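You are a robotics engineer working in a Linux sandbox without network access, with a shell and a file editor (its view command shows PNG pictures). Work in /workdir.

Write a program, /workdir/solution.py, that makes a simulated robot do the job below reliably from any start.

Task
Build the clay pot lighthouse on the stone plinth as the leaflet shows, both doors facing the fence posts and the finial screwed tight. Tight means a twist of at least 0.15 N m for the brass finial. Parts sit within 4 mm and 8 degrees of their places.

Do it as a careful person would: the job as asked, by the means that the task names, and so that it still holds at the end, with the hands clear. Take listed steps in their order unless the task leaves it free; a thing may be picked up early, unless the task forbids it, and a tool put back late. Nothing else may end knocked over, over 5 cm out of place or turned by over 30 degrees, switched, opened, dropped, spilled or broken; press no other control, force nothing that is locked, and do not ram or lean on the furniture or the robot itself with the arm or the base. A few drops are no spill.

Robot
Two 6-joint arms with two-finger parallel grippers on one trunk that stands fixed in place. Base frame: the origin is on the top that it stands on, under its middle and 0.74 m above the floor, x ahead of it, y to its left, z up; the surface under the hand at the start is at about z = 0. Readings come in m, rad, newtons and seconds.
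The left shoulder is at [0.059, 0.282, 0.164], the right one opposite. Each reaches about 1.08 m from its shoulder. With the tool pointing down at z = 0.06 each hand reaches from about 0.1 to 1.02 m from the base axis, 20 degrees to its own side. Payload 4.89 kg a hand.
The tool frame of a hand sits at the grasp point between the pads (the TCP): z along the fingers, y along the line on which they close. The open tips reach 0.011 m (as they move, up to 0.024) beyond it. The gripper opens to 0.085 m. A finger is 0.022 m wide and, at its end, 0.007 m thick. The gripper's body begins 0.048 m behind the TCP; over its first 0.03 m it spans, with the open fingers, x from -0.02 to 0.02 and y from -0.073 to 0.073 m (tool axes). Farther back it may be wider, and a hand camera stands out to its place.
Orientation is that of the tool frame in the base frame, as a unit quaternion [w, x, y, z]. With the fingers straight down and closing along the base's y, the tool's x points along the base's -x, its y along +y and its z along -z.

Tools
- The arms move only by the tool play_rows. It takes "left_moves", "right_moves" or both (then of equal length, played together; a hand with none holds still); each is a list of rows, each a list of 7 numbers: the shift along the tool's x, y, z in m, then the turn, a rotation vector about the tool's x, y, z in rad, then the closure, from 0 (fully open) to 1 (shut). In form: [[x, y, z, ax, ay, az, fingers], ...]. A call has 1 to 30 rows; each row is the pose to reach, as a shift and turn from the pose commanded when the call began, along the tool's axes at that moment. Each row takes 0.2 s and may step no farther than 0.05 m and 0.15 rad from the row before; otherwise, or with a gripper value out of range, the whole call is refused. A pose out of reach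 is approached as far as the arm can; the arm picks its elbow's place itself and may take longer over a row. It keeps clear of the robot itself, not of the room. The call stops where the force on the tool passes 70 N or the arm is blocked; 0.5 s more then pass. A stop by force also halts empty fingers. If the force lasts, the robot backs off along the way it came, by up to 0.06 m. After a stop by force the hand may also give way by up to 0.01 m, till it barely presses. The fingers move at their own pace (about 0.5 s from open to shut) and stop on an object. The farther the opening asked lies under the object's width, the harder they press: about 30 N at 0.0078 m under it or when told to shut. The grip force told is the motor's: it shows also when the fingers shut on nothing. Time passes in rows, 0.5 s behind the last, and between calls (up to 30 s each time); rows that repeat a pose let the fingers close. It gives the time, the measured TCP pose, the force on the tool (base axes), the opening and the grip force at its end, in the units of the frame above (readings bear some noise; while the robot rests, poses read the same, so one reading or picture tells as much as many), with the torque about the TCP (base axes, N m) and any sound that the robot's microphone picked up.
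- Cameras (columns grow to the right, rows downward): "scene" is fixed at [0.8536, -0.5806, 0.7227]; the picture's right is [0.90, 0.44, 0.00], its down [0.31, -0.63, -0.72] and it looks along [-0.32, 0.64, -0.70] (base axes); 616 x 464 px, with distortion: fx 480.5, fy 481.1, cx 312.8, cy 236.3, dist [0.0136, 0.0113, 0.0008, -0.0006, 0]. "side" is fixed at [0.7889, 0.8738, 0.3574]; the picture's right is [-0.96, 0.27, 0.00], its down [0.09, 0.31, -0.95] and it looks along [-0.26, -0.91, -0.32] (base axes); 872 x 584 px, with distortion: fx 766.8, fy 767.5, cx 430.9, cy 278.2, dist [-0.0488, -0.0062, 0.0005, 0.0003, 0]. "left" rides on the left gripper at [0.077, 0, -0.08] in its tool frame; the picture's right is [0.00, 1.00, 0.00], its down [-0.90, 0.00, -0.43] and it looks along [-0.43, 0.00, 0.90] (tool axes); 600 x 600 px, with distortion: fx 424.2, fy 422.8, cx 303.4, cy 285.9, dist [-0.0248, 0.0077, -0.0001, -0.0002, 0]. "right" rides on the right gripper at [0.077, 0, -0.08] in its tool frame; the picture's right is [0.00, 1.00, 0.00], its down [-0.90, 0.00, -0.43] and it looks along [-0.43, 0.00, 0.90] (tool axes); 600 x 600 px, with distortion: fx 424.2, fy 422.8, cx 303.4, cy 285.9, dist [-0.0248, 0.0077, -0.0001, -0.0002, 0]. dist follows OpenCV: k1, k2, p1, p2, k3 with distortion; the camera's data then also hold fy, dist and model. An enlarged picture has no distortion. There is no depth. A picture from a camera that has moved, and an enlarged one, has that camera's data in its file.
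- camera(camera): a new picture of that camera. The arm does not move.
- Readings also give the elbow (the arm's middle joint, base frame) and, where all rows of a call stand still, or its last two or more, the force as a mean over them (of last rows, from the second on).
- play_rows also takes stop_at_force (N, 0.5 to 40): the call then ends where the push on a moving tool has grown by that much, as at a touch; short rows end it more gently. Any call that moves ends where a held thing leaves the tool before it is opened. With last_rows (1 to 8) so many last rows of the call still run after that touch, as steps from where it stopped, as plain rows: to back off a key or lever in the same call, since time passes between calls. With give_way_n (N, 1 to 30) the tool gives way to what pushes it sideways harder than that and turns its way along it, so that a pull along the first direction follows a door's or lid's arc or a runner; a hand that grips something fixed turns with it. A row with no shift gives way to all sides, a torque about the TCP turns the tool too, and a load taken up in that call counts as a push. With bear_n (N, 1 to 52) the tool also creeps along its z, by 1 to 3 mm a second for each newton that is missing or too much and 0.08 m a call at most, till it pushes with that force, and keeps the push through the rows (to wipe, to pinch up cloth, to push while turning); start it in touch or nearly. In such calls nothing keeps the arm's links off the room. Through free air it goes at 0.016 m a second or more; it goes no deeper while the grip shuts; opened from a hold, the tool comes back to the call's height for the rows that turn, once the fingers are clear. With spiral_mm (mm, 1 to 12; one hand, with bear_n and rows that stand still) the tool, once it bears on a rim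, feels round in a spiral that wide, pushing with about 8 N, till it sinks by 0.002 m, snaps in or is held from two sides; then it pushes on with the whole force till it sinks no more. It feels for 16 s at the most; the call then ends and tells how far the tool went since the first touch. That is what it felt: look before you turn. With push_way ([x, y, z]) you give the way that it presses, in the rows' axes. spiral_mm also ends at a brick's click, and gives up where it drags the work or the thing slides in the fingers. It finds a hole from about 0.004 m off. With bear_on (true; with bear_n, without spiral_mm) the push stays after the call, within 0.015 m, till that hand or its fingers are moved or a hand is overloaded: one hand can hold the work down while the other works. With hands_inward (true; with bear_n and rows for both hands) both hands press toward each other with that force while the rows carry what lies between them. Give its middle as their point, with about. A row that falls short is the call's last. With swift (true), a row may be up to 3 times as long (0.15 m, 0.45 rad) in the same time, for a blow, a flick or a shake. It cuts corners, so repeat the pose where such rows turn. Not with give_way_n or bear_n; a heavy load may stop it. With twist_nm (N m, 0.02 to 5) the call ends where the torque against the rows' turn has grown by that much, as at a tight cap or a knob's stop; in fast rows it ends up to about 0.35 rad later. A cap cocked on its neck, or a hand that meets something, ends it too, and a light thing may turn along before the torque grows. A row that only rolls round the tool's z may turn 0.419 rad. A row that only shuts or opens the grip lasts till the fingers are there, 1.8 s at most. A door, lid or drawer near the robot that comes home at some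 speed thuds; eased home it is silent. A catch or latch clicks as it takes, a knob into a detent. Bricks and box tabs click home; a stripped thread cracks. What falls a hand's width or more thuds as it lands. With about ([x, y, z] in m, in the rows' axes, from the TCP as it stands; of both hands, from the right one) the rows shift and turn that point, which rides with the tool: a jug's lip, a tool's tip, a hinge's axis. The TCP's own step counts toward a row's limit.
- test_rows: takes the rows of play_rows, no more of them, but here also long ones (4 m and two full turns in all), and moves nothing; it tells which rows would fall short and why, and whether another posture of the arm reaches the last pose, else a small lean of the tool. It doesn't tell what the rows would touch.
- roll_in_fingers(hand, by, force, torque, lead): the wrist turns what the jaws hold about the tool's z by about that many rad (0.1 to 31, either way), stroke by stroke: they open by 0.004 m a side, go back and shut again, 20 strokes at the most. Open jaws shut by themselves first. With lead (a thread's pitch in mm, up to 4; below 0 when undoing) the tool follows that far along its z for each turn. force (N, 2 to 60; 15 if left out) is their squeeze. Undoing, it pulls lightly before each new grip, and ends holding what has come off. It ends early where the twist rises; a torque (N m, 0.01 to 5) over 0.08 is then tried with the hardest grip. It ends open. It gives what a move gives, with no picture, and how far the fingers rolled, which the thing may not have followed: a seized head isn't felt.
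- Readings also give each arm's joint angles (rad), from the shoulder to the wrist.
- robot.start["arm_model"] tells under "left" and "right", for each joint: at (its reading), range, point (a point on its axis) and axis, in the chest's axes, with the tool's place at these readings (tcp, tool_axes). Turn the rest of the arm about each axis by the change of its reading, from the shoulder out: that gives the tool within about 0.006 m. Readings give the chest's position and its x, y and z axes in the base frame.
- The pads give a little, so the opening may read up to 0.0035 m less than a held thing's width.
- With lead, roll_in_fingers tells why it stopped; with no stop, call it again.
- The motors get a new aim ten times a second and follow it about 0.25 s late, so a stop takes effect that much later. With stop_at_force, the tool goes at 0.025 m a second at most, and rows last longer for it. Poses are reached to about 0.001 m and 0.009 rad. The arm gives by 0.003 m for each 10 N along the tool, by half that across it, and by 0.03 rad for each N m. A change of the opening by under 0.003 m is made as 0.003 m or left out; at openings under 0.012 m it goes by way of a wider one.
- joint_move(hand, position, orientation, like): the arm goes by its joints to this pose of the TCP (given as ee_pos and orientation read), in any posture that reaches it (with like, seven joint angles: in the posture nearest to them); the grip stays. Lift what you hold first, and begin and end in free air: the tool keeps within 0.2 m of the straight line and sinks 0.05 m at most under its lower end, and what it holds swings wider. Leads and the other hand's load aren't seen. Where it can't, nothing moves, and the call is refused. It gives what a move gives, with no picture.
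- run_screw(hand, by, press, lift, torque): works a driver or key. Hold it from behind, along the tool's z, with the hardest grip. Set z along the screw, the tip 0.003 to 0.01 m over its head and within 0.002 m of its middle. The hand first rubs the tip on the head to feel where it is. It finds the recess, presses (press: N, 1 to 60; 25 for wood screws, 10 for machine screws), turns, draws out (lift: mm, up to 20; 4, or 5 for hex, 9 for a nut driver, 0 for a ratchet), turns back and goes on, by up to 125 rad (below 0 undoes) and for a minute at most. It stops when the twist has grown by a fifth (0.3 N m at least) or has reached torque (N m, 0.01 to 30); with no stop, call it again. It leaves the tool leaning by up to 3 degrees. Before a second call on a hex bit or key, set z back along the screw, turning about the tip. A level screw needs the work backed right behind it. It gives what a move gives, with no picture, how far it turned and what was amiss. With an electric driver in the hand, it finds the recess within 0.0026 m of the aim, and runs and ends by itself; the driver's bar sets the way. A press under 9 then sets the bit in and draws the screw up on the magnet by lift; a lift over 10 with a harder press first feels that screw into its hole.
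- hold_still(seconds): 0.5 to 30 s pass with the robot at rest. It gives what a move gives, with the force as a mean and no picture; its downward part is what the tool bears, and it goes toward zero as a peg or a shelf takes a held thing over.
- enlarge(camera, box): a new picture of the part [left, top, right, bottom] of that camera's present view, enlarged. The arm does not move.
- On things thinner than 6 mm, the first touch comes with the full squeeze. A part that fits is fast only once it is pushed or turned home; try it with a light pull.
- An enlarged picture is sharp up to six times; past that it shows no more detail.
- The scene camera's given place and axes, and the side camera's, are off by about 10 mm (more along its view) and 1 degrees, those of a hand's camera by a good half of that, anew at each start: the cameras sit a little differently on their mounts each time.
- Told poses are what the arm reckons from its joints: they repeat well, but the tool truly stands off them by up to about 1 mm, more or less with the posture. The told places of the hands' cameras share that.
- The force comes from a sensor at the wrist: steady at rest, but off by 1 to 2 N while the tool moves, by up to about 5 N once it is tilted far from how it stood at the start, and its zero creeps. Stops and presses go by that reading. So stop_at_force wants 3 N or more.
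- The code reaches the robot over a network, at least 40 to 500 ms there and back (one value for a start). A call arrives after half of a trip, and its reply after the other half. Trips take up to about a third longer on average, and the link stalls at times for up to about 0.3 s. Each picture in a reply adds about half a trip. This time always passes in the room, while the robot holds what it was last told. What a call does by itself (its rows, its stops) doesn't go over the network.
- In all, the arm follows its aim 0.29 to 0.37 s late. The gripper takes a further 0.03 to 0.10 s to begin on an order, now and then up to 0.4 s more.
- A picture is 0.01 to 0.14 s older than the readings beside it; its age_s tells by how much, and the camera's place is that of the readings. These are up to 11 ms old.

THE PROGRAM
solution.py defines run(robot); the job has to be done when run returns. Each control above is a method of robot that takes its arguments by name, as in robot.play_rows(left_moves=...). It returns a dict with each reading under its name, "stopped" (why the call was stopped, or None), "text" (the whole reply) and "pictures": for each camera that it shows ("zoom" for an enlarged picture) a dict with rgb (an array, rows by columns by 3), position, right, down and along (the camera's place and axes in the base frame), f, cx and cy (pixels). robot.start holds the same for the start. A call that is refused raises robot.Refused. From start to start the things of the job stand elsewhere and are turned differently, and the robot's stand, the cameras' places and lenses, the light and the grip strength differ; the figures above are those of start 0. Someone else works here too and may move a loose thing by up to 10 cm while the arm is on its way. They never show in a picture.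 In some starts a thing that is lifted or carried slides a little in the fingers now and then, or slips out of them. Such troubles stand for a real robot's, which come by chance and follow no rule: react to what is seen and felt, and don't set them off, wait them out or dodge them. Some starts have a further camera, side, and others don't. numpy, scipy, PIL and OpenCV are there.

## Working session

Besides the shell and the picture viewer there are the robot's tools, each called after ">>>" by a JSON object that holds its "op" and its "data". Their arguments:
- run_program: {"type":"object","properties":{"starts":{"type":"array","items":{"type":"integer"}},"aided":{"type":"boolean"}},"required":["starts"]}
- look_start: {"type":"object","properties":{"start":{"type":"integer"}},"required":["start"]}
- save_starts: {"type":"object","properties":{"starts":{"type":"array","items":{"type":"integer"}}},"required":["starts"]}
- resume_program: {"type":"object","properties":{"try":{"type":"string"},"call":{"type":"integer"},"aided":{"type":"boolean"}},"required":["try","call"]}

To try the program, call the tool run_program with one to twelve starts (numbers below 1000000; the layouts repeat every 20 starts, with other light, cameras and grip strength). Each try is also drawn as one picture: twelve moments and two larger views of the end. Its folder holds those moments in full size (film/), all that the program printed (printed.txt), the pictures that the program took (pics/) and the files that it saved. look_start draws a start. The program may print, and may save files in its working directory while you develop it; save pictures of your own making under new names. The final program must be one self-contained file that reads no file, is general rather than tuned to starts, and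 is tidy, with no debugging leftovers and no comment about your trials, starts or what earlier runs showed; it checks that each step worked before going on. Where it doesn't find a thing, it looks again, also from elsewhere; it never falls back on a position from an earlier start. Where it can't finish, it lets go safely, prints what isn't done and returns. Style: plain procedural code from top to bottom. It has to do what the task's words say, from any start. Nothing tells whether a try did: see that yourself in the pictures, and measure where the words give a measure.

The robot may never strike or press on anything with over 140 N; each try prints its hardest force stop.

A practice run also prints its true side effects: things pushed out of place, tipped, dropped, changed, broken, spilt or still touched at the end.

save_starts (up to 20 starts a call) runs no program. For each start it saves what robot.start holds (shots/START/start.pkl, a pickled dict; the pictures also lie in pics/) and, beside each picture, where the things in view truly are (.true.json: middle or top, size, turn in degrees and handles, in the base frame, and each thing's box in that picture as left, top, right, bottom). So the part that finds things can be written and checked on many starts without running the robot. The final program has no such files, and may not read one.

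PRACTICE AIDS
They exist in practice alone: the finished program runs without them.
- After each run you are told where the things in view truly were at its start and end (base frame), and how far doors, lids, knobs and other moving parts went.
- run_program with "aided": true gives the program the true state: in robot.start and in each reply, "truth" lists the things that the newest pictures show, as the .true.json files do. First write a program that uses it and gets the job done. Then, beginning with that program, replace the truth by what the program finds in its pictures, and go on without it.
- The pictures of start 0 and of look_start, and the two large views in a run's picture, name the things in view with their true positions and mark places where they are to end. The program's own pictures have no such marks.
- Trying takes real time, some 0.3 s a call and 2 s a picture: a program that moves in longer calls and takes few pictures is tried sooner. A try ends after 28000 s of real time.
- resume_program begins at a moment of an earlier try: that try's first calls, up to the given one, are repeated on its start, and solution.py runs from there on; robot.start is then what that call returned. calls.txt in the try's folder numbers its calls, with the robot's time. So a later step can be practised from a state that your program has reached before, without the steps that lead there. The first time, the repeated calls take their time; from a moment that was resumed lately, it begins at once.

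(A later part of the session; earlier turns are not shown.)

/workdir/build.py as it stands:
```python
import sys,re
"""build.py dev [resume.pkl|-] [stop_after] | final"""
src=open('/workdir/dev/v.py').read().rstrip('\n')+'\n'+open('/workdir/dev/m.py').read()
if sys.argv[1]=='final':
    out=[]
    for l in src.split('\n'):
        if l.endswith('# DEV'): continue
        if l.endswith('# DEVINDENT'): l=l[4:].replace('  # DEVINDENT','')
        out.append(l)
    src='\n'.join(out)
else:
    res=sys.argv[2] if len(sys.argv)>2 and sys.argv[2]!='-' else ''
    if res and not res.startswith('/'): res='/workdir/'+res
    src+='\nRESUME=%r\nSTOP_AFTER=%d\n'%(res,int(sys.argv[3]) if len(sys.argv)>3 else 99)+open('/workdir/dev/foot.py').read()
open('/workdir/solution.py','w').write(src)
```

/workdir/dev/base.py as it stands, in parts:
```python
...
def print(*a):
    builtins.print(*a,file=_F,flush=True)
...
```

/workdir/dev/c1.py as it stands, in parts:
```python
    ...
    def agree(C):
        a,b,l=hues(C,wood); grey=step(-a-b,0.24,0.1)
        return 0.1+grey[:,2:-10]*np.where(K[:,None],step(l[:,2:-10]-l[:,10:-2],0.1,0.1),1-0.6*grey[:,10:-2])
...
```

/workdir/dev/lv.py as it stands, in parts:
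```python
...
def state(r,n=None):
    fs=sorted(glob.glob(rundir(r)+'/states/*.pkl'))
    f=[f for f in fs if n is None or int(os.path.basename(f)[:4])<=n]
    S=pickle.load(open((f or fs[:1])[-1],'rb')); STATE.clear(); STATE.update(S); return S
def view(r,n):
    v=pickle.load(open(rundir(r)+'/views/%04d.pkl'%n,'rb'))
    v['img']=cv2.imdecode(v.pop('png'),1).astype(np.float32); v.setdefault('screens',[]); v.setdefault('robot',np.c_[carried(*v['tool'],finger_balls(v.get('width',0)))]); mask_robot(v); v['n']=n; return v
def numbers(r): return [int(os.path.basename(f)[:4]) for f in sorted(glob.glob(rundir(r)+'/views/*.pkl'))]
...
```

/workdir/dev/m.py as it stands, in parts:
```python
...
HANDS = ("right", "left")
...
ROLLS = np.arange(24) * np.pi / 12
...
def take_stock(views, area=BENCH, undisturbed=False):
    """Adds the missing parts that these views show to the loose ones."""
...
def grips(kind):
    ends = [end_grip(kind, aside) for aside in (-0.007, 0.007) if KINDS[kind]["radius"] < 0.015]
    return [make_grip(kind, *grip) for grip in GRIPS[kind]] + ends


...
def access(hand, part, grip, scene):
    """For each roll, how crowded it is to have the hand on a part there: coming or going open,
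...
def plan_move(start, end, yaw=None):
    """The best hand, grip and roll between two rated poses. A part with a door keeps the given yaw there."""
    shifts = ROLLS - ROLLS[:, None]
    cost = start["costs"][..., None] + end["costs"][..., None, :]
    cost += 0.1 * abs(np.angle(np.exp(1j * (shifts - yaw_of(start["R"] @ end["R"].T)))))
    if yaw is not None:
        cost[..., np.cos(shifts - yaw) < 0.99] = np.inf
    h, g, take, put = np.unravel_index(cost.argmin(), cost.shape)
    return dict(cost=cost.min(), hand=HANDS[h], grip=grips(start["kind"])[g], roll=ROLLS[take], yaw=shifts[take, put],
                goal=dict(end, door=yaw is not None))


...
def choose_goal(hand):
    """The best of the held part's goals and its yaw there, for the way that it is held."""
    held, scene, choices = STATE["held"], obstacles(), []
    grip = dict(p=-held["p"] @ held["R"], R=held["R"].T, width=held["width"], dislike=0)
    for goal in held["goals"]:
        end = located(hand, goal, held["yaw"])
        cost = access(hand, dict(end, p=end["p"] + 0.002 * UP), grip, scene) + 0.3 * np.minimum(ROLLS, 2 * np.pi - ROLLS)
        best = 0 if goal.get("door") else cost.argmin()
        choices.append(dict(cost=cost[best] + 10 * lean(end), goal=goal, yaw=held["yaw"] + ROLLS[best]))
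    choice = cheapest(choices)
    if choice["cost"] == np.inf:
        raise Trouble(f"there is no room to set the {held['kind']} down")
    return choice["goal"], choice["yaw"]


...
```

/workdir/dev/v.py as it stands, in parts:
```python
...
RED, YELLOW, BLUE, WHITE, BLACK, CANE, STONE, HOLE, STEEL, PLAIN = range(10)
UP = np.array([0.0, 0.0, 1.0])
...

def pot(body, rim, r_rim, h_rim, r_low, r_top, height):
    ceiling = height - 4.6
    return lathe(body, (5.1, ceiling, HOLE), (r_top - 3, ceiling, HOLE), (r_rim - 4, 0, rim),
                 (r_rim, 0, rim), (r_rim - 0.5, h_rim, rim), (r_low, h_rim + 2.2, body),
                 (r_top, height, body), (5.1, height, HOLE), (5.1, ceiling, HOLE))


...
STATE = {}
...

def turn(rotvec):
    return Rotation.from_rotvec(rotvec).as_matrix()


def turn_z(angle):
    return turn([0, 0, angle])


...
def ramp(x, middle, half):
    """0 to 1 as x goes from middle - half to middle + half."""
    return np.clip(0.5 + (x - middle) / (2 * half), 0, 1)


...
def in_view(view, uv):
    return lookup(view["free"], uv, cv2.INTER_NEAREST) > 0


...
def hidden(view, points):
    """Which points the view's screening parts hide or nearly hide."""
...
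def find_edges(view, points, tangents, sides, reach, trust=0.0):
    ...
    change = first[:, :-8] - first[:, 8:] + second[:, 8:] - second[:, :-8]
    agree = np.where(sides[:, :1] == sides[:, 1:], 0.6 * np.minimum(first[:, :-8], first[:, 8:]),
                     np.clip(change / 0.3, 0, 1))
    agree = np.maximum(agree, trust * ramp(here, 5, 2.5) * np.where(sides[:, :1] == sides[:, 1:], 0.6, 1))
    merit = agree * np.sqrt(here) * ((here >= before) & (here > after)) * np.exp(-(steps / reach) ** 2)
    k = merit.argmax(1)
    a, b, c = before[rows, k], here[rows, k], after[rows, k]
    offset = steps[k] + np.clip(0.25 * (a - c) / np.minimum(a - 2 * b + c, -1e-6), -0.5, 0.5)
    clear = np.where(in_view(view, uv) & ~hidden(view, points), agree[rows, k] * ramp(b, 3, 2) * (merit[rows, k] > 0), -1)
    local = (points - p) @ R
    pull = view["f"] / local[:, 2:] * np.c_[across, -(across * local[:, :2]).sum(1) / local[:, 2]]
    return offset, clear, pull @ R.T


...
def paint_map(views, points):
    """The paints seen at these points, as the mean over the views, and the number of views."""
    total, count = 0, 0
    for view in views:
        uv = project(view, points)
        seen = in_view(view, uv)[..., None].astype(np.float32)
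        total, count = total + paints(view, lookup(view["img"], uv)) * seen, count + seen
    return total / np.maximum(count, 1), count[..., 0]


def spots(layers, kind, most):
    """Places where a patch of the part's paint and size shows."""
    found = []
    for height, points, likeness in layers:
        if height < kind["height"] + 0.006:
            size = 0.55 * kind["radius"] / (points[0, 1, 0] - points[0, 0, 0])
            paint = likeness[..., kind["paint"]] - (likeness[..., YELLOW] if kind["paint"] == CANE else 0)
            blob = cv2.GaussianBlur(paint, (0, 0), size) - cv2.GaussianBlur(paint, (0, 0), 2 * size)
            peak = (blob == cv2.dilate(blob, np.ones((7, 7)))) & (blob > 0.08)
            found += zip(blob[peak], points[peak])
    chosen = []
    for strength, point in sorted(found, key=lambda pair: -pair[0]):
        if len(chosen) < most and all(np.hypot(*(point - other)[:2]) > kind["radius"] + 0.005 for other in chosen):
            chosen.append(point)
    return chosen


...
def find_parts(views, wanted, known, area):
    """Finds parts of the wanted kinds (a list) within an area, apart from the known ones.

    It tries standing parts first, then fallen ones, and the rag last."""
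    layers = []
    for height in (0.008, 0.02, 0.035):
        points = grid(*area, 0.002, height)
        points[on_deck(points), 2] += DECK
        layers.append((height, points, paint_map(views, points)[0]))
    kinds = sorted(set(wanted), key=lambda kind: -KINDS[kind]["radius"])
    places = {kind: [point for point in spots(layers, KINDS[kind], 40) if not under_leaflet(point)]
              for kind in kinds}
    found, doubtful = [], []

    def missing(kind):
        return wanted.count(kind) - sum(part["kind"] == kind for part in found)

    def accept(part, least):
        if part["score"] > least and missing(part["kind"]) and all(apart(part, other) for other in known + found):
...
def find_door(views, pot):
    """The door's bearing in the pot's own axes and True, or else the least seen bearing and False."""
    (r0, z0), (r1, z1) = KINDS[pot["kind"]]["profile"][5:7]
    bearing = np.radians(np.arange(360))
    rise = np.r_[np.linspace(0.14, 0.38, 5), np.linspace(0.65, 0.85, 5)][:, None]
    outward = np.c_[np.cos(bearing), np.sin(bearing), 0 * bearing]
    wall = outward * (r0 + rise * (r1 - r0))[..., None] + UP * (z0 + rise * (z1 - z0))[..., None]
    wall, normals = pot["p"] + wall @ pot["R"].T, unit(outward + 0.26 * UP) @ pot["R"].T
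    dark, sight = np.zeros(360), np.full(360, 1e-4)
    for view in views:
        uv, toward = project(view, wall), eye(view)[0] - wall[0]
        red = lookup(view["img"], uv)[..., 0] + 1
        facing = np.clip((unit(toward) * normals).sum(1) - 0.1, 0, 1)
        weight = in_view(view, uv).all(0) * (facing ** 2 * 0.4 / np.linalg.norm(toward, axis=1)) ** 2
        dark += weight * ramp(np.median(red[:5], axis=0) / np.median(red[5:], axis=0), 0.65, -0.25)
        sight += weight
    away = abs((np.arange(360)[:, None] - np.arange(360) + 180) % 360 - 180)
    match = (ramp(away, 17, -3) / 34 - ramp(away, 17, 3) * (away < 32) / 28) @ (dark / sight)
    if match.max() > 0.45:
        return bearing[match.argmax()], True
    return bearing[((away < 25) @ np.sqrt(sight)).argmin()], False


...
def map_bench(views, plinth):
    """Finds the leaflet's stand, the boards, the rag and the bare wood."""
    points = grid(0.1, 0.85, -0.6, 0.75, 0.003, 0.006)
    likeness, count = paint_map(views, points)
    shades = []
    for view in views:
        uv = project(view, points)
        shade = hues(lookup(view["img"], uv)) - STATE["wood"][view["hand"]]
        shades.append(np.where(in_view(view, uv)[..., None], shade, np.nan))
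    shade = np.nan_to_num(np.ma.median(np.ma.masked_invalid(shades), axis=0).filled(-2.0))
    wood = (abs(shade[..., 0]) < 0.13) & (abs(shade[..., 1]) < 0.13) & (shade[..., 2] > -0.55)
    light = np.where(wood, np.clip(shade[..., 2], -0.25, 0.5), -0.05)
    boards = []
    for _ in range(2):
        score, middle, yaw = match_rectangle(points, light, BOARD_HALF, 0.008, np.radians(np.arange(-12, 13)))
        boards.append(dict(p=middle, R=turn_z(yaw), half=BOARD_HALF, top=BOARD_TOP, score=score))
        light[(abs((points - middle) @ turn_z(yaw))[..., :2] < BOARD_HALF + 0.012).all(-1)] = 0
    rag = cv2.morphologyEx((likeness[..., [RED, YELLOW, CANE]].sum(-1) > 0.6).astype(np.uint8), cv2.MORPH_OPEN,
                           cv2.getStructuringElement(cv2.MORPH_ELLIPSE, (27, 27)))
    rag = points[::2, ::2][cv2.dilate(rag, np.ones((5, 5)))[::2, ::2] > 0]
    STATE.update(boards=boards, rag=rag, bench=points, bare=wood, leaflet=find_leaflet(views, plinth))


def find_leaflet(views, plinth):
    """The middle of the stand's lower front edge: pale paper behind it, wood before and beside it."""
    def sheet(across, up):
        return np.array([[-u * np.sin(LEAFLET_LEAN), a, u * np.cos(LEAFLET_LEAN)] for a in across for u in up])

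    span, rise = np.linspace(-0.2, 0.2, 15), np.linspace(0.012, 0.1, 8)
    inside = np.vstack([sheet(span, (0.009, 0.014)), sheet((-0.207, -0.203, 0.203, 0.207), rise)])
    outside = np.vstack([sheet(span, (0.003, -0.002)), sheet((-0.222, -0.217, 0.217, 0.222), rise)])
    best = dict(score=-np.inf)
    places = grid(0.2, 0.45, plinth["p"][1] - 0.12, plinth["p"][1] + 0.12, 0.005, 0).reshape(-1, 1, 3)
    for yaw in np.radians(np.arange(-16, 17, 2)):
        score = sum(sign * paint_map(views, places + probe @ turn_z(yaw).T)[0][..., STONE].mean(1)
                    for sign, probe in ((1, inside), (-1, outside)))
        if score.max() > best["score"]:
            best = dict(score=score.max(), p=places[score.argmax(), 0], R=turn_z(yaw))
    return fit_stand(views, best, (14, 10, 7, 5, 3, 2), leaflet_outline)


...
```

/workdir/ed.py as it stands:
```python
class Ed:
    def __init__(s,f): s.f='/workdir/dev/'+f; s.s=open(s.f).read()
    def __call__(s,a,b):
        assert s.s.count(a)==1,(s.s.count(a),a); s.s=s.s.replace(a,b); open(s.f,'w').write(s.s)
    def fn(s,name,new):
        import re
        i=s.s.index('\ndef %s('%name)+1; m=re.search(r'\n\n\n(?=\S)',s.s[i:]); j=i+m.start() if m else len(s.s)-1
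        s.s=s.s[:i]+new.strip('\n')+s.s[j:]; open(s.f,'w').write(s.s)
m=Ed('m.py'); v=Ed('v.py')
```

```bash
cd /workdir && python3 - <<'EOF'
from ed import *
v('''    clear = np.where(in_view(view, uv) & ~hidden(view, points), agree[rows, k] * ramp(b, 3, 2) * (merit[rows, k] > 0), -1)
''','''    clear = agree[rows, k] * ramp(b, 3, 2) * (merit[rows, k] > 0)
    clear[~in_view(view, uv) | hidden(view, points)] = -1
''')
m('''        cost = access(hand, dict(end, p=end["p"] + 0.002 * UP), grip, scene) + 0.3 * np.minimum(ROLLS, 2 * np.pi - ROLLS)
''','''        cost = access(hand, dict(end, p=end["p"] + 0.002 * UP), grip, scene)
        cost += 0.3 * np.minimum(ROLLS, 2 * np.pi - ROLLS)
''')
v('''def turn(rotvec):
    return Rotation.from_rotvec(rotvec).as_matrix()''','''def turn(vector):
    return Rotation.from_rotvec(vector).as_matrix()''')
v('for strength, point in sorted(found','for _, point in sorted(found')
v('    likeness, count = paint_map(views, points)\n','    likeness = paint_map(views, points)\n')
v('''    """The paints seen at these points, as the mean over the views, and the number of views."""''','''    """The paints seen at these points, as the mean over the views."""''')
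v('    return total / np.maximum(count, 1), count[..., 0]','    return total / np.maximum(count, 1)')
v('paint_map(views, points)[0]))','paint_map(views, points)))')
v('paint_map(views, places + probe @ turn_z(yaw).T)[0][..., STONE]','paint_map(views, places + probe @ turn_z(yaw).T)[..., STONE]')
v('def spots(layers, kind, most):','def patches(layers, kind, most):')
v('for point in spots(layers,','for point in patches(layers,')
v('def pot(body, rim,','def flowerpot(body, rim,')
for k in ('white','red','small','cottage'): v('"%s pot": pot('%k,'"%s pot": flowerpot('%k)
v('''    rise = np.r_[np.linspace(0.14, 0.38, 5), np.linspace(0.65, 0.85, 5)][:, None]''','''    share = np.r_[np.linspace(0.14, 0.38, 5), np.linspace(0.65, 0.85, 5)][:, None]''')
v('''    wall = outward * (r0 + rise * (r1 - r0))[..., None] + UP * (z0 + rise * (z1 - z0))[..., None]''','''    wall = outward * (r0 + share * (r1 - r0))[..., None] + UP * (z0 + share * (z1 - z0))[..., None]''')
v('span, rise = np.linspace','span, flank = np.linspace')
v('0.203, 0.207), rise)','0.203, 0.207), flank)')
v('0.217, 0.222), rise)','0.217, 0.222), flank)')
m('''    h, g, take, put = np.unravel_index(cost.argmin(), cost.shape)
    return dict(cost=cost.min(), hand=HANDS[h], grip=grips(start["kind"])[g], roll=ROLLS[take], yaw=shifts[take, put],''','''    h, g, pick, put = np.unravel_index(cost.argmin(), cost.shape)
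    return dict(cost=cost.min(), hand=HANDS[h], grip=grips(start["kind"])[g], roll=ROLLS[pick], yaw=shifts[pick, put],''')
EOF
grep -n "paint_map" dev/v.py dev/m.py; python3 build.py dev; cat > /tmp/t.py <<'EOF'
from dev.lv import *
r='025_start79'; state(r,0); ns=numbers(r); views=[view(r,n) for n in ns[:6]+ns[10:16]]
old=dict(STATE); map_bench(views,STATE['plinth']['right']); print(STATE['leaflet']['p']*1000,old['leaflet']['p']*1000,[b['p']*1000 for b in STATE['boards']])
STATE['loose']=[]; take_stock(views,undisturbed=True)
EOF
python3 /tmp/t.py; cp dev/v.py /tmp/v_028.py; cp dev/m.py /tmp/m_028.py
```

```text
dev/v.py:362:def paint_map(views, points):
dev/v.py:447:        layers.append((height, points, paint_map(views, points)))
dev/v.py:621:    likeness = paint_map(views, points)
dev/v.py:652:        score = sum(sign * paint_map(views, places + probe @ turn_z(yaw).T)[..., STONE].mean(1)
[326.3  61.5   0. ] [326.3  61.5   0. ] [array([ 496., -174.,    6.]), array([520., 288.,   6.])]
found white pot [ 444.3 -120.9   42.2] lean 0.0 score 0.90 True True
found red pot [613.2  15.8  27.7] lean 0.0 score 0.84 True False
found small pot [ 677.8 -176.9   25.6] lean 0.0 score 0.97 True False
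found saucer [398.4 334.   15.9] lean 0.0 score 0.98 True False
found cottage pot [ 384.1 -235.1   30.1] lean 0.0 score 0.93 True True
found cottage roof [632.4 173.4  17.2] lean 16.3 score 0.99 False False
found lantern roof [597.4 309.3  17. ] lean 0.0 score 0.98 True False
found bead [498.3 291.6  22. ] lean 0.0 score 0.94 True False
found finial [498.6 351.6  21. ] lean 0.0 score 0.98 True False
found spacer [ 534.7 -310.9   18.1] lean 0.0 score 0.91 True False
found spacer [ 669.8 -260.    18. ] lean 0.0 score 0.93 True False
found post [565.7 440.2  22.1] lean 0.0 score 0.95 True False
found post [267.2 350.7  22. ] lean 0.0 score 0.86 True False
found post [680.9 320.2  22.1] lean 0.0 score 0.97 True False
found post [677.7 237.1   7.1] lean 103.6 score 0.84 False False
```

>>> {"op": "run_program", "data": {"starts": [87,99,84,86,88,81,82,85,89,92,96,97]}}

```text
start 87: the program ran to its end; ended at 1094 s after 488 calls; force stops 0; side effects: none; picture: runs/028_start87/film.png
truly, at the start (base frame, m): stone plinth middle [0.462, 0.087, 0.112], turned 98.0 degrees; white tower pot middle [0.381, -0.208, 0.042], turned -73.0 degrees; cane spacer middle [0.449, -0.303, 0.018], turned 130.0 degrees; red tower pot middle [0.654, -0.092, 0.033], turned -86.0 degrees; cane spacer middle [0.602, -0.169, 0.027], turned 119.0 degrees; small tower pot middle [0.591, -0.273, 0.031], turned -38.0 degrees; gallery saucer middle [0.635, 0.038, 0.007], turned 35.0 degrees; lantern bead middle [0.48, 0.355, 0.022], turned 90.0 degrees; lantern roof middle [0.614, 0.366, 0.017], turned 82.0 degrees; cottage pot middle [0.387, -0.066, 0.03], turned 93.0 degrees; cottage roof middle [0.697, 0.294, 0.012], turned 121.0 degrees; fence post middle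 [0.349, 0.358, 0.022], turned -124.0 degrees; fence post middle [0.566, 0.499, 0.022], turned -6.0 degrees; fence post middle [0.589, 0.472, 0.007], turned 178.0 degrees; fence post middle [0.548, 0.574, 0.022], turned -31.0 degrees; brass finial middle [0.48, 0.415, 0.021], turned 90.0 degrees
truly, at the end (base frame, m): stone plinth middle [0.461, 0.088, 0.112], turned 98.0 degrees; white tower pot middle [0.43, 0.124, 0.055], turned 97.0 degrees; cane spacer middle [0.43, 0.124, 0.147], turned 138.0 degrees; red tower pot middle [0.429, 0.125, 0.101], turned -62.0 degrees; cane spacer middle [0.43, 0.125, 0.106], turned 126.0 degrees; small tower pot middle [0.429, 0.125, 0.144], turned -31.0 degrees; gallery saucer middle [0.43, 0.124, 0.176], turned 27.0 degrees; lantern bead middle [0.43, 0.124, 0.187], turned 112.0 degrees; lantern roof middle [0.43, 0.124, 0.208], turned 91.0 degrees; cottage pot middle [0.441, 0.03, 0.043], turned 97.0 degrees; cottage roof middle [0.685, 0.292, 0.012], turned 100.0 degrees; fence post middle [0.349, 0.358, 0.022], turned -124.0 degrees; fence post middle [0.566, 0.499, 0.022], turned -6.0 degrees; fence post middle [0.589, 0.472, 0.007], turned 178.0 degrees; fence post middle [0.548, 0.574, 0.022], turned -31.0 degrees; brass finial middle [0.431, 0.124, 0.228], turned 171.0 degrees
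Trouble: the finial slipped out of the fingers
The finial took a twist of 0.25 N m.
Trouble: the cottage roof slipped out of the fingers
Trouble: the cottage roof slipped out of the fingers
Trouble: there is no room to take the cottage roof
Trouble: there is no room to take the cottage roof
Trouble: there is no room to take the cottage roof
Trouble: there is no room to take the cottage roof
Trouble: there is no room to take the cottage roof
Trouble: there is no room to take the cottage roof
Trouble: there is no room to take the cottage roof
Trouble: there is no room to take the cottage roof
Trouble: there is no room to take the cottage roof
Trouble: there is no room to take the cottage roof
Trouble: there is no room to take the cottage roof
Trouble: there is no room to take the cottage roof
Trouble: there is no room to take the cottage roof
Stopped: the cottage roof couldn't be brought to its place
Not done: cottage roof, post, post, post, post

start 99: the program ran to its end; ended at 1045 s after 515 calls; force stops 0; side effects: none; picture: runs/028_start99/film.png
truly, at the start (base frame, m): stone plinth middle [0.457, 0.058, 0.112], turned 82.0 degrees; white tower pot middle [0.445, -0.121, 0.042], turned -38.0 degrees; cane spacer middle [0.535, -0.31, 0.018], turned 17.0 degrees; red tower pot middle [0.613, 0.016, 0.028], turned -49.0 degrees; cane spacer middle [0.67, -0.259, 0.018], turned 80.0 degrees; small tower pot middle [0.678, -0.176, 0.026], turned 99.0 degrees; gallery saucer middle [0.399, 0.334, 0.016], turned 11.0 degrees; lantern bead middle [0.499, 0.291, 0.022], turned 90.0 degrees; lantern roof middle [0.598, 0.309, 0.017], turned 38.0 degrees; cottage pot middle [0.385, -0.234, 0.03], turned -61.0 degrees; cottage roof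 middle [0.633, 0.173, 0.018], turned 22.0 degrees; fence post middle [0.268, 0.35, 0.022], turned 25.0 degrees; fence post middle [0.677, 0.237, 0.007], turned -90.0 degrees; fence post middle [0.567, 0.44, 0.022], turned -129.0 degrees; fence post middle [0.682, 0.32, 0.022], turned 133.0 degrees; brass finial middle [0.499, 0.351, 0.021], turned 90.0 degrees
truly, at the end (base frame, m): stone plinth middle [0.457, 0.059, 0.112], turned 82.0 degrees; white tower pot middle [0.437, 0.103, 0.055], turned 82.0 degrees; cane spacer middle [0.438, 0.102, 0.106], turned 24.0 degrees; red tower pot middle [0.437, 0.102, 0.101], turned -28.0 degrees; cane spacer middle [0.437, 0.102, 0.147], turned 101.0 degrees; small tower pot middle [0.437, 0.103, 0.144], turned 119.0 degrees; gallery saucer middle [0.437, 0.101, 0.176], turned 16.0 degrees; lantern bead middle [0.438, 0.102, 0.187], turned 80.0 degrees; lantern roof middle [0.437, 0.101, 0.208], turned 43.0 degrees; cottage pot middle [0.423, 0.008, 0.043], turned 80.0 degrees; cottage roof middle [0.422, 0.008, 0.076], turned 16.0 degrees; fence post middle [0.514, 0.076, 0.032], turned 18.0 degrees; fence post middle [0.521, 0.127, 0.032], turned 79.0 degrees; fence post middle [0.507, 0.027, 0.032], turned -137.0 degrees; fence post middle [0.501, -0.022, 0.032], turned 170.0 degrees; brass finial middle [0.437, 0.102, 0.228], turned -169.0 degrees
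The finial took a twist of 0.25 N m.
The lighthouse is built.

start 84: the program ran to its end; ended at 911 s after 483 calls; force stops 0; side effects: none; picture: runs/028_start84/film.png
truly, at the start (base frame, m): stone plinth middle [0.47, -0.017, 0.112], turned 91.0 degrees; white tower pot middle [0.446, -0.426, 0.033], turned 178.0 degrees; cane spacer middle [0.382, -0.156, 0.027], turned 52.0 degrees; red tower pot middle [0.564, -0.327, 0.037], turned 44.0 degrees; cane spacer middle [0.396, -0.301, 0.027], turned -22.0 degrees; small tower pot middle [0.648, -0.135, 0.03], turned -33.0 degrees; gallery saucer middle [0.64, 0.426, 0.007], turned 56.0 degrees; lantern bead middle [0.48, 0.255, 0.022], turned 90.0 degrees; lantern roof middle [0.453, 0.178, 0.017], turned -61.0 degrees; cottage pot middle [0.663, -0.338, 0.021], turned 99.0 degrees; cottage roof middle [0.429, 0.454, 0.012], turned -69.0 degrees; fence post middle [0.37, 0.204, 0.031], turned 53.0 degrees; fence post middle [0.511, 0.39, 0.022], turned 174.0 degrees; fence post middle [0.661, 0.149, 0.007], turned 90.0 degrees; fence post middle [0.668, 0.258, 0.022], turned 139.0 degrees; brass finial middle [0.48, 0.315, 0.021], turned 90.0 degrees
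truly, at the end (base frame, m): stone plinth middle [0.469, -0.016, 0.112], turned 91.0 degrees; white tower pot middle [0.443, 0.024, 0.055], turned 90.0 degrees; cane spacer middle [0.444, 0.023, 0.147], turned 53.0 degrees; red tower pot middle [0.444, 0.023, 0.101], turned 90.0 degrees; cane spacer middle [0.444, 0.023, 0.106], turned -6.0 degrees; small tower pot middle [0.444, 0.024, 0.144], turned -5.0 degrees; gallery saucer middle [0.444, 0.024, 0.176], turned 57.0 degrees; lantern bead middle [0.443, 0.023, 0.187], turned 105.0 degrees; lantern roof middle [0.444, 0.023, 0.208], turned -61.0 degrees; cottage pot middle [0.443, -0.071, 0.043], turned 90.0 degrees; cottage roof middle [0.442, -0.072, 0.076], turned -82.0 degrees; fence post middle [0.523, 0.009, 0.032], turned 54.0 degrees; fence post middle [0.523, -0.04, 0.032], turned 176.0 degrees; fence post middle [0.522, 0.06, 0.032], turned 57.0 degrees; fence post middle [0.525, -0.091, 0.032], turned 141.0 degrees; brass finial middle [0.443, 0.023, 0.228], turned -175.0 degrees
Trouble: the spacer isn't where it was
The finial took a twist of 0.25 N m.
The lighthouse is built.

start 86: the program ran to its end; ended at 953 s after 504 calls; force stops 0; side effects: none; picture: runs/028_start86/film.png
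truly, at the start (base frame, m): stone plinth middle [0.449, -0.017, 0.112], turned 83.0 degrees; white tower pot middle [0.365, -0.364, 0.038], turned -91.0 degrees; cane spacer middle [0.294, -0.307, 0.018], turned 63.0 degrees; red tower pot middle [0.553, -0.185, 0.037], turned -106.0 degrees; cane spacer middle [0.594, -0.378, 0.018], turned 161.0 degrees; small tower pot middle [0.614, -0.024, 0.026], turned -77.0 degrees; gallery saucer middle [0.503, 0.151, 0.016], turned 178.0 degrees; lantern bead middle [0.48, 0.255, 0.022], turned 90.0 degrees; lantern roof middle [0.502, 0.406, 0.008], turned 72.0 degrees; cottage pot middle [0.678, -0.288, 0.021], turned -15.0 degrees; cottage roof middle [0.639, 0.103, 0.012], turned -74.0 degrees; fence post middle [0.57, 0.373, 0.007], turned 178.0 degrees; fence post middle [0.376, 0.333, 0.031], turned -133.0 degrees; fence post middle [0.367, 0.292, 0.031], turned -9.0 degrees; fence post middle [0.666, 0.169, 0.022], turned 46.0 degrees; brass finial middle [0.48, 0.315, 0.021], turned 90.0 degrees
truly, at the end (base frame, m): stone plinth middle [0.448, -0.016, 0.112], turned 83.0 degrees; white tower pot middle [0.428, 0.027, 0.055], turned 83.0 degrees; cane spacer middle [0.428, 0.026, 0.147], turned 70.0 degrees; red tower pot middle [0.429, 0.027, 0.101], turned -113.0 degrees; cane spacer middle [0.429, 0.026, 0.106], turned -175.0 degrees; small tower pot middle [0.428, 0.027, 0.144], turned -62.0 degrees; gallery saucer middle [0.429, 0.027, 0.176], turned 171.0 degrees; lantern bead middle [0.429, 0.027, 0.187], turned 82.0 degrees; lantern roof middle [0.429, 0.027, 0.208], turned 57.0 degrees; cottage pot middle [0.414, -0.067, 0.043], turned 82.0 degrees; cottage roof middle [0.414, -0.068, 0.076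], turned -76.0 degrees; fence post middle [0.511, 0.052, 0.032], turned -93.0 degrees; fence post middle [0.505, 0.002, 0.032], turned -154.0 degrees; fence post middle [0.499, -0.047, 0.032], turned -16.0 degrees; fence post middle [0.493, -0.097, 0.032], turned 70.0 degrees; brass finial middle [0.428, 0.026, 0.228], turned -175.0 degrees
Trouble: the small pot slipped out of the fingers
The finial took a twist of 0.25 N m.
Trouble: the cottage roof slipped out of the fingers
The lighthouse is built.

start 88: the program ran to its end; ended at 1105 s after 530 calls; force stops 0; side effects: none; picture: runs/028_start88/film.png
truly, at the start (base frame, m): stone plinth middle [0.473, 0.061, 0.112], turned 75.0 degrees; white tower pot middle [0.338, -0.305, 0.038], turned 35.0 degrees; cane spacer middle [0.665, -0.011, 0.018], turned -103.0 degrees; red tower pot middle [0.655, 0.125, 0.028], turned -177.0 degrees; cane spacer middle [0.676, -0.053, 0.018], turned 137.0 degrees; small tower pot middle [0.534, -0.13, 0.035], turned -69.0 degrees; gallery saucer middle [0.406, 0.279, 0.016], turned 39.0 degrees; lantern bead middle [0.48, 0.305, 0.022], turned 90.0 degrees; lantern roof middle [0.466, 0.428, 0.008], turned -96.0 degrees; cottage pot middle [0.654, -0.215, 0.025], turned -42.0 degrees; cottage roof middle [0.558, 0.293, 0.021], turned -153.0 degrees; fence post middle [0.302, 0.413, 0.022], turned -125.0 degrees; fence post middle [0.591, 0.373, 0.031], turned 157.0 degrees; fence post middle [0.39, 0.425, 0.007], turned 174.0 degrees; fence post middle [0.294, 0.348, 0.022], turned -170.0 degrees; brass finial middle [0.48, 0.365, 0.021], turned 90.0 degrees
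truly, at the end (base frame, m): stone plinth middle [0.472, 0.062, 0.112], turned 75.0 degrees; white tower pot middle [0.457, 0.107, 0.055], turned 75.0 degrees; cane spacer middle [0.459, 0.106, 0.147], turned -103.0 degrees; red tower pot middle [0.458, 0.107, 0.101], turned -163.0 degrees; cane spacer middle [0.459, 0.107, 0.106], turned 166.0 degrees; small tower pot middle [0.458, 0.108, 0.144], turned -70.0 degrees; gallery saucer middle [0.459, 0.107, 0.176], turned 38.0 degrees; lantern bead middle [0.459, 0.106, 0.187], turned 59.0 degrees; lantern roof middle [0.459, 0.107, 0.208], turned -98.0 degrees; cottage pot middle [0.432, 0.017, 0.043], turned 75.0 degrees; cottage roof middle [0.432, 0.016, 0.076], turned -152.0 degrees; fence post middle [0.531, 0.072, 0.032], turned -50.0 degrees; fence post middle [0.506, -0.024, 0.032], turned 157.0 degrees; fence post middle [0.544, 0.121, 0.032], turned 65.0 degrees; fence post middle [0.518, 0.024, 0.032], turned -154.0 degrees; brass finial middle [0.458, 0.107, 0.228], turned -172.0 degrees
The finial took a twist of 0.25 N m.
Trouble: the post isn't where it was
The lighthouse is built.

start 81: the program ran to its end; ended at 903 s after 478 calls; force stops 0; side effects: none; picture: runs/028_start81/film.png
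truly, at the start (base frame, m): stone plinth middle [0.466, -0.014, 0.112], turned 82.0 degrees; white tower pot middle [0.425, -0.326, 0.042], turned 31.0 degrees; cane spacer middle [0.647, -0.182, 0.027], turned 7.0 degrees; red tower pot middle [0.643, -0.337, 0.034], turned -1.0 degrees; cane spacer middle [0.682, -0.04, 0.018], turned 97.0 degrees; small tower pot middle [0.644, -0.123, 0.03], turned 91.0 degrees; gallery saucer middle [0.465, 0.148, 0.016], turned 27.0 degrees; lantern bead middle [0.48, 0.255, 0.022], turned 90.0 degrees; lantern roof middle [0.664, 0.401, 0.008], turned -134.0 degrees; cottage pot middle [0.566, -0.211, 0.03], turned -142.0 degrees; cottage roof middle [0.65, 0.039, 0.012], turned -21.0 degrees; fence post middle [0.636, 0.113, 0.022], turned 36.0 degrees; fence post middle [0.514, 0.456, 0.022], turned -11.0 degrees; fence post middle [0.54, 0.276, 0.031], turned -134.0 degrees; fence post middle [0.579, 0.192, 0.031], turned -141.0 degrees; brass finial middle [0.48, 0.315, 0.021], turned 90.0 degrees
truly, at the end (base frame, m): stone plinth middle [0.466, -0.013, 0.112], turned 82.0 degrees; white tower pot middle [0.447, 0.03, 0.055], turned 81.0 degrees; cane spacer middle [0.447, 0.03, 0.106], turned 25.0 degrees; red tower pot middle [0.446, 0.03, 0.101], turned 24.0 degrees; cane spacer middle [0.447, 0.03, 0.147], turned 109.0 degrees; small tower pot middle [0.447, 0.03, 0.144], turned 99.0 degrees; gallery saucer middle [0.447, 0.029, 0.176], turned 35.0 degrees; lantern bead middle [0.446, 0.03, 0.187], turned 96.0 degrees; lantern roof middle [0.447, 0.03, 0.208], turned -120.0 degrees; cottage pot middle [0.43, -0.065, 0.043], turned 79.0 degrees; cottage roof middle [0.43, -0.064, 0.076], turned -13.0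 degrees; fence post middle [0.516, -0.046, 0.032], turned 42.0 degrees; fence post middle [0.53, 0.053, 0.032], turned -4.0 degrees; fence post middle [0.523, 0.004, 0.032], turned -157.0 degrees; fence post middle [0.509, -0.095, 0.032], turned -135.0 degrees; brass finial middle [0.447, 0.03, 0.228], turned -166.0 degrees
Trouble: the small pot isn't where it was
The finial took a twist of 0.25 N m.
The lighthouse is built.

start 82: the program ran to its end; ended at 772 s after 436 calls; force stops 0; side effects: none; picture: runs/028_start82/film.png
truly, at the start (base frame, m): stone plinth middle [0.446, 0.014, 0.112], turned 86.0 degrees; white tower pot middle [0.296, -0.309, 0.033], turned -159.0 degrees; cane spacer middle [0.56, -0.17, 0.027], turned 164.0 degrees; red tower pot middle [0.607, -0.333, 0.037], turned -85.0 degrees; cane spacer middle [0.608, -0.168, 0.027], turned -177.0 degrees; small tower pot middle [0.606, -0.02, 0.026], turned 47.0 degrees; gallery saucer middle [0.466, 0.421, 0.007], turned -39.0 degrees; lantern bead middle [0.48, 0.255, 0.022], turned 90.0 degrees; lantern roof middle [0.616, 0.4, 0.008], turned -92.0 degrees; cottage pot middle [0.449, -0.155, 0.03], turned -117.0 degrees; cottage roof middle [0.609, 0.081, 0.012], turned 40.0 degrees; fence post middle [0.67, 0.068, 0.022], turned -136.0 degrees; fence post middle [0.665, 0.274, 0.022], turned 112.0 degrees; fence post middle [0.678, 0.103, 0.022], turned 161.0 degrees; fence post middle [0.616, 0.215, 0.031], turned -112.0 degrees; brass finial middle [0.48, 0.315, 0.021], turned 90.0 degrees
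truly, at the end (base frame, m): stone plinth middle [0.446, 0.014, 0.112], turned 86.0 degrees; white tower pot middle [0.425, 0.056, 0.055], turned 85.0 degrees; cane spacer middle [0.425, 0.055, 0.147], turned 174.0 degrees; red tower pot middle [0.424, 0.055, 0.101], turned -75.0 degrees; cane spacer middle [0.424, 0.055, 0.106], turned -167.0 degrees; small tower pot middle [0.423, 0.056, 0.144], turned 72.0 degrees; gallery saucer middle [0.425, 0.055, 0.176], turned -45.0 degrees; lantern bead middle [0.425, 0.056, 0.187], turned 54.0 degrees; lantern roof middle [0.425, 0.055, 0.208], turned -98.0 degrees; cottage pot middle [0.414, -0.038, 0.043], turned 84.0 degrees; cottage roof middle [0.414, -0.039, 0.076], turned 50.0 degrees; fence post middle [0.494, -0.065, 0.032], turned -81.0 degrees; fence post middle [0.506, 0.085, 0.032], turned 107.0 degrees; fence post middle [0.498, -0.014, 0.032], turned 157.0 degrees; fence post middle [0.502, 0.035, 0.032], turned -131.0 degrees; brass finial middle [0.424, 0.056, 0.228], turned 175.0 degrees
The finial took a twist of 0.25 N m.
The lighthouse is built.

start 85: the program ran to its end; ended at 794 s after 466 calls; force stops 0; side effects: none; picture: runs/028_start85/film.png
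truly, at the start (base frame, m): stone plinth middle [0.463, 0.018, 0.112], turned 94.0 degrees; white tower pot middle [0.44, -0.436, 0.033], turned 54.0 degrees; cane spacer middle [0.605, -0.073, 0.018], turned -169.0 degrees; red tower pot middle [0.422, -0.189, 0.037], turned 124.0 degrees; cane spacer middle [0.403, -0.303, 0.027], turned 7.0 degrees; small tower pot middle [0.654, -0.289, 0.031], turned 10.0 degrees; gallery saucer middle [0.434, 0.415, 0.007], turned 161.0 degrees; lantern bead middle [0.492, 0.269, 0.022], turned 84.0 degrees; lantern roof middle [0.631, 0.216, 0.017], turned -30.0 degrees; cottage pot middle [0.642, -0.369, 0.026], turned 90.0 degrees; cottage roof middle [0.631, 0.046, 0.012], turned 36.0 degrees; fence post middle [0.465, 0.194, 0.031], turned 180.0 degrees; fence post middle [0.651, 0.412, 0.022], turned -131.0 degrees; fence post middle [0.315, 0.286, 0.022], turned 13.0 degrees; fence post middle [0.543, 0.293, 0.031], turned -105.0 degrees; brass finial middle [0.498, 0.329, 0.021], turned 84.0 degrees
truly, at the end (base frame, m): stone plinth middle [0.462, 0.019, 0.112], turned 95.0 degrees; white tower pot middle [0.434, 0.056, 0.055], turned 94.0 degrees; cane spacer middle [0.434, 0.057, 0.147], turned -165.0 degrees; red tower pot middle [0.434, 0.057, 0.101], turned 158.0 degrees; cane spacer middle [0.434, 0.057, 0.106], turned 26.0 degrees; small tower pot middle [0.434, 0.056, 0.144], turned 14.0 degrees; gallery saucer middle [0.434, 0.056, 0.176], turned 166.0 degrees; lantern bead middle [0.434, 0.057, 0.187], turned 87.0 degrees; lantern roof middle [0.434, 0.055, 0.208], turned -19.0 degrees; cottage pot middle [0.439, -0.039, 0.043], turned 94.0 degrees; cottage roof middle [0.438, -0.038, 0.076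], turned 41.0 degrees; fence post middle [0.522, -0.052, 0.032], turned -176.0 degrees; fence post middle [0.514, 0.048, 0.032], turned -142.0 degrees; fence post middle [0.51, 0.098, 0.032], turned 18.0 degrees; fence post middle [0.518, -0.002, 0.032], turned -100.0 degrees; brass finial middle [0.434, 0.056, 0.228], turned 141.0 degrees
The finial took a twist of 0.25 N m.
The lighthouse is built.

start 89: the program ran to its end; ended at 829 s after 452 calls; force stops 0; side effects: none; picture: runs/028_start89/film.png
truly, at the start (base frame, m): stone plinth middle [0.46, 0.013, 0.112], turned 77.0 degrees; white tower pot middle [0.42, -0.295, 0.042], turned 90.0 degrees; cane spacer middle [0.526, -0.187, 0.027], turned 102.0 degrees; red tower pot middle [0.44, -0.198, 0.037], turned -110.0 degrees; cane spacer middle [0.307, -0.312, 0.018], turned 167.0 degrees; small tower pot middle [0.655, -0.313, 0.031], turned 14.0 degrees; gallery saucer middle [0.64, -0.014, 0.007], turned 41.0 degrees; lantern bead middle [0.48, 0.255, 0.022], turned 90.0 degrees; lantern roof middle [0.356, 0.25, 0.014], turned -105.0 degrees; cottage pot middle [0.644, -0.11, 0.021], turned 109.0 degrees; cottage roof middle [0.647, 0.08, 0.012], turned -74.0 degrees; fence post middle [0.43, 0.196, 0.031], turned 146.0 degrees; fence post middle [0.384, 0.19, 0.031], turned -30.0 degrees; fence post middle [0.48, 0.411, 0.022], turned 166.0 degrees; fence post middle [0.528, 0.416, 0.022], turned 24.0 degrees; brass finial middle [0.48, 0.315, 0.021], turned 90.0 degrees
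truly, at the end (base frame, m): stone plinth middle [0.459, 0.014, 0.112], turned 77.0 degrees; white tower pot middle [0.444, 0.059, 0.055], turned 77.0 degrees; cane spacer middle [0.444, 0.059, 0.106], turned 104.0 degrees; red tower pot middle [0.443, 0.058, 0.101], turned -78.0 degrees; cane spacer middle [0.444, 0.059, 0.147], turned 168.0 degrees; small tower pot middle [0.443, 0.059, 0.144], turned 46.0 degrees; gallery saucer middle [0.444, 0.059, 0.176], turned 43.0 degrees; lantern bead middle [0.444, 0.058, 0.187], turned 76.0 degrees; lantern roof middle [0.443, 0.059, 0.208], turned -90.0 degrees; cottage pot middle [0.42, -0.033, 0.043], turned 76.0 degrees; cottage roof middle [0.42, -0.033, 0.076], turned -72.0 degrees; fence post middle [0.495, -0.071, 0.032], turned 134.0 degrees; fence post middle [0.507, -0.022, 0.032], turned -28.0 degrees; fence post middle [0.528, 0.075, 0.032], turned 169.0 degrees; fence post middle [0.517, 0.027, 0.032], turned 26.0 degrees; brass finial middle [0.443, 0.059, 0.228], turned -172.0 degrees
The finial took a twist of 0.25 N m.
The lighthouse is built.

start 92: the program ran to its end; ended at 906 s after 457 calls; force stops 0; side effects: none; picture: runs/028_start92/film.png
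truly, at the start (base frame, m): stone plinth middle [0.46, 0.019, 0.112], turned 101.0 degrees; white tower pot middle [0.41, -0.292, 0.042], turned 91.0 degrees; cane spacer middle [0.317, -0.318, 0.018], turned 65.0 degrees; red tower pot middle [0.611, -0.259, 0.037], turned -91.0 degrees; cane spacer middle [0.508, -0.155, 0.027], turned -55.0 degrees; small tower pot middle [0.614, -0.364, 0.031], turned 67.0 degrees; gallery saucer middle [0.467, 0.424, 0.007], turned -99.0 degrees; lantern bead middle [0.48, 0.255, 0.022], turned 90.0 degrees; lantern roof middle [0.641, 0.194, 0.015], turned -179.0 degrees; cottage pot middle [0.501, -0.322, 0.03], turned 81.0 degrees; cottage roof middle [0.649, -0.075, 0.012], turned 162.0 degrees; fence post middle [0.646, 0.101, 0.022], turned 67.0 degrees; fence post middle [0.242, 0.269, 0.022], turned 36.0 degrees; fence post middle [0.678, 0.35, 0.022], turned -156.0 degrees; fence post middle [0.403, 0.409, 0.022], turned -96.0 degrees; brass finial middle [0.48, 0.315, 0.021], turned 90.0 degrees
truly, at the end (base frame, m): stone plinth middle [0.459, 0.019, 0.112], turned 101.0 degrees; white tower pot middle [0.427, 0.054, 0.055], turned 102.0 degrees; cane spacer middle [0.428, 0.053, 0.147], turned 73.0 degrees; red tower pot middle [0.427, 0.053, 0.101], turned -98.0 degrees; cane spacer middle [0.427, 0.053, 0.106], turned -91.0 degrees; small tower pot middle [0.427, 0.053, 0.144], turned 82.0 degrees; gallery saucer middle [0.428, 0.053, 0.176], turned -105.0 degrees; lantern bead middle [0.427, 0.053, 0.187], turned 82.0 degrees; lantern roof middle [0.427, 0.054, 0.208], turned 172.0 degrees; cottage pot middle [0.442, -0.041, 0.043], turned 100.0 degrees; cottage roof middle [0.443, -0.04, 0.076],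 turned 158.0 degrees; fence post middle [0.527, -0.044, 0.032], turned 65.0 degrees; fence post middle [0.498, 0.103, 0.032], turned 62.0 degrees; fence post middle [0.517, 0.005, 0.032], turned -160.0 degrees; fence post middle [0.507, 0.054, 0.032], turned -19.0 degrees; brass finial middle [0.427, 0.054, 0.228], turned 177.0 degrees
The finial took a twist of 0.21 N m.
The lighthouse is built.

start 96: the program ran to its end; ended at 1151 s after 552 calls; force stops 0; side effects: none; picture: runs/028_start96/film.png
truly, at the start (base frame, m): stone plinth middle [0.473, 0.005, 0.112], turned 79.0 degrees; white tower pot middle [0.34, -0.326, 0.038], turned -78.0 degrees; cane spacer middle [0.668, -0.112, 0.018], turned -40.0 degrees; red tower pot middle [0.658, -0.316, 0.033], turned 37.0 degrees; cane spacer middle [0.515, -0.198, 0.027], turned 60.0 degrees; small tower pot middle [0.614, -0.205, 0.035], turned -84.0 degrees; gallery saucer middle [0.637, 0.139, 0.013], turned -61.0 degrees; lantern bead middle [0.494, 0.264, 0.022], turned 87.0 degrees; lantern roof middle [0.46, 0.433, 0.008], turned -76.0 degrees; cottage pot middle [0.494, -0.374, 0.027], turned -14.0 degrees; cottage roof middle [0.285, 0.3, 0.012], turned -150.0 degrees; fence post middle [0.649, -0.006, 0.022], turned 178.0 degrees; fence post middle [0.345, 0.283, 0.022], turned -93.0 degrees; fence post middle [0.554, 0.22, 0.031], turned -147.0 degrees; fence post middle [0.681, 0.316, 0.022], turned -13.0 degrees; brass finial middle [0.498, 0.324, 0.021], turned 87.0 degrees
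truly, at the end (base frame, m): stone plinth middle [0.473, 0.006, 0.112], turned 80.0 degrees; white tower pot middle [0.455, 0.05, 0.055], turned 79.0 degrees; cane spacer middle [0.456, 0.05, 0.106], turned -22.0 degrees; red tower pot middle [0.455, 0.051, 0.101], turned 45.0 degrees; cane spacer middle [0.455, 0.049, 0.147], turned 65.0 degrees; small tower pot middle [0.455, 0.05, 0.144], turned -74.0 degrees; gallery saucer middle [0.455, 0.049, 0.176], turned -55.0 degrees; lantern bead middle [0.455, 0.05, 0.187], turned 75.0 degrees; lantern roof middle [0.455, 0.05, 0.208], turned -77.0 degrees; cottage pot middle [0.435, -0.043, 0.043], turned 77.0 degrees; cottage roof middle [0.436, -0.043, 0.076], turned -160.0 degrees; fence post middle [0.513, -0.078, 0.032], turned -177.0 degrees; fence post middle [0.539, 0.07, 0.032], turned -89.0 degrees; fence post middle [0.521, -0.029, 0.032], turned -142.0 degrees; fence post middle [0.531, 0.021, 0.032], turned -39.0 degrees; brass finial middle [0.456, 0.05, 0.228], turned 180.0 degrees
Trouble: the small pot slipped out of the fingers
The finial took a twist of 0.25 N m.
The lighthouse is built.

start 97: the program ran to its end; ended at 967 s after 496 calls; force stops 0; side effects: none; picture: runs/028_start97/film.png
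truly, at the start (base frame, m): stone plinth middle [0.474, 0.075, 0.112], turned 87.0 degrees; white tower pot middle [0.424, -0.333, 0.038], turned 26.0 degrees; cane spacer middle [0.56, -0.255, 0.027], turned -84.0 degrees; red tower pot middle [0.613, 0.043, 0.028], turned -82.0 degrees; cane spacer middle [0.435, -0.183, 0.027], turned -7.0 degrees; small tower pot middle [0.647, -0.211, 0.035], turned 59.0 degrees; gallery saucer middle [0.285, 0.366, 0.007], turned 61.0 degrees; lantern bead middle [0.48, 0.305, 0.022], turned 90.0 degrees; lantern roof middle [0.62, 0.291, 0.017], turned -89.0 degrees; cottage pot middle [0.417, -0.119, 0.03], turned 39.0 degrees; cottage roof middle [0.7, 0.217, 0.012], turned -21.0 degrees; fence post middle [0.655, 0.466, 0.022], turned 44.0 degrees; fence post middle [0.678, 0.369, 0.022], turned -57.0 degrees; fence post middle [0.68, 0.135, 0.022], turned -89.0 degrees; fence post middle [0.326, 0.304, 0.022], turned 68.0 degrees; brass finial middle [0.48, 0.365, 0.021], turned 90.0 degrees
truly, at the end (base frame, m): stone plinth middle [0.473, 0.076, 0.112], turned 87.0 degrees; white tower pot middle [0.45, 0.117, 0.055], turned 88.0 degrees; cane spacer middle [0.45, 0.118, 0.106], turned -56.0 degrees; red tower pot middle [0.45, 0.118, 0.101], turned -70.0 degrees; cane spacer middle [0.451, 0.117, 0.147], turned 4.0 degrees; small tower pot middle [0.45, 0.117, 0.144], turned 70.0 degrees; gallery saucer middle [0.451, 0.117, 0.176], turned 56.0 degrees; lantern bead middle [0.451, 0.118, 0.187], turned 101.0 degrees; lantern roof middle [0.45, 0.117, 0.208], turned -94.0 degrees; cottage pot middle [0.442, 0.023, 0.043], turned 86.0 degrees; cottage roof middle [0.442, 0.023, 0.076], turned -23.0 degrees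; fence post middle [0.532, 0.148, 0.032], turned -169.0 degrees; fence post middle [0.529, 0.098, 0.032], turned 150.0 degrees; fence post middle [0.526, 0.048, 0.032], turned -167.0 degrees; fence post middle [0.523, -0.002, 0.032], turned 65.0 degrees; brass finial middle [0.451, 0.117, 0.228], turned -177.0 degrees
Trouble: the white pot isn't where it was
The finial took a twist of 0.25 N m.
The lighthouse is built.
```

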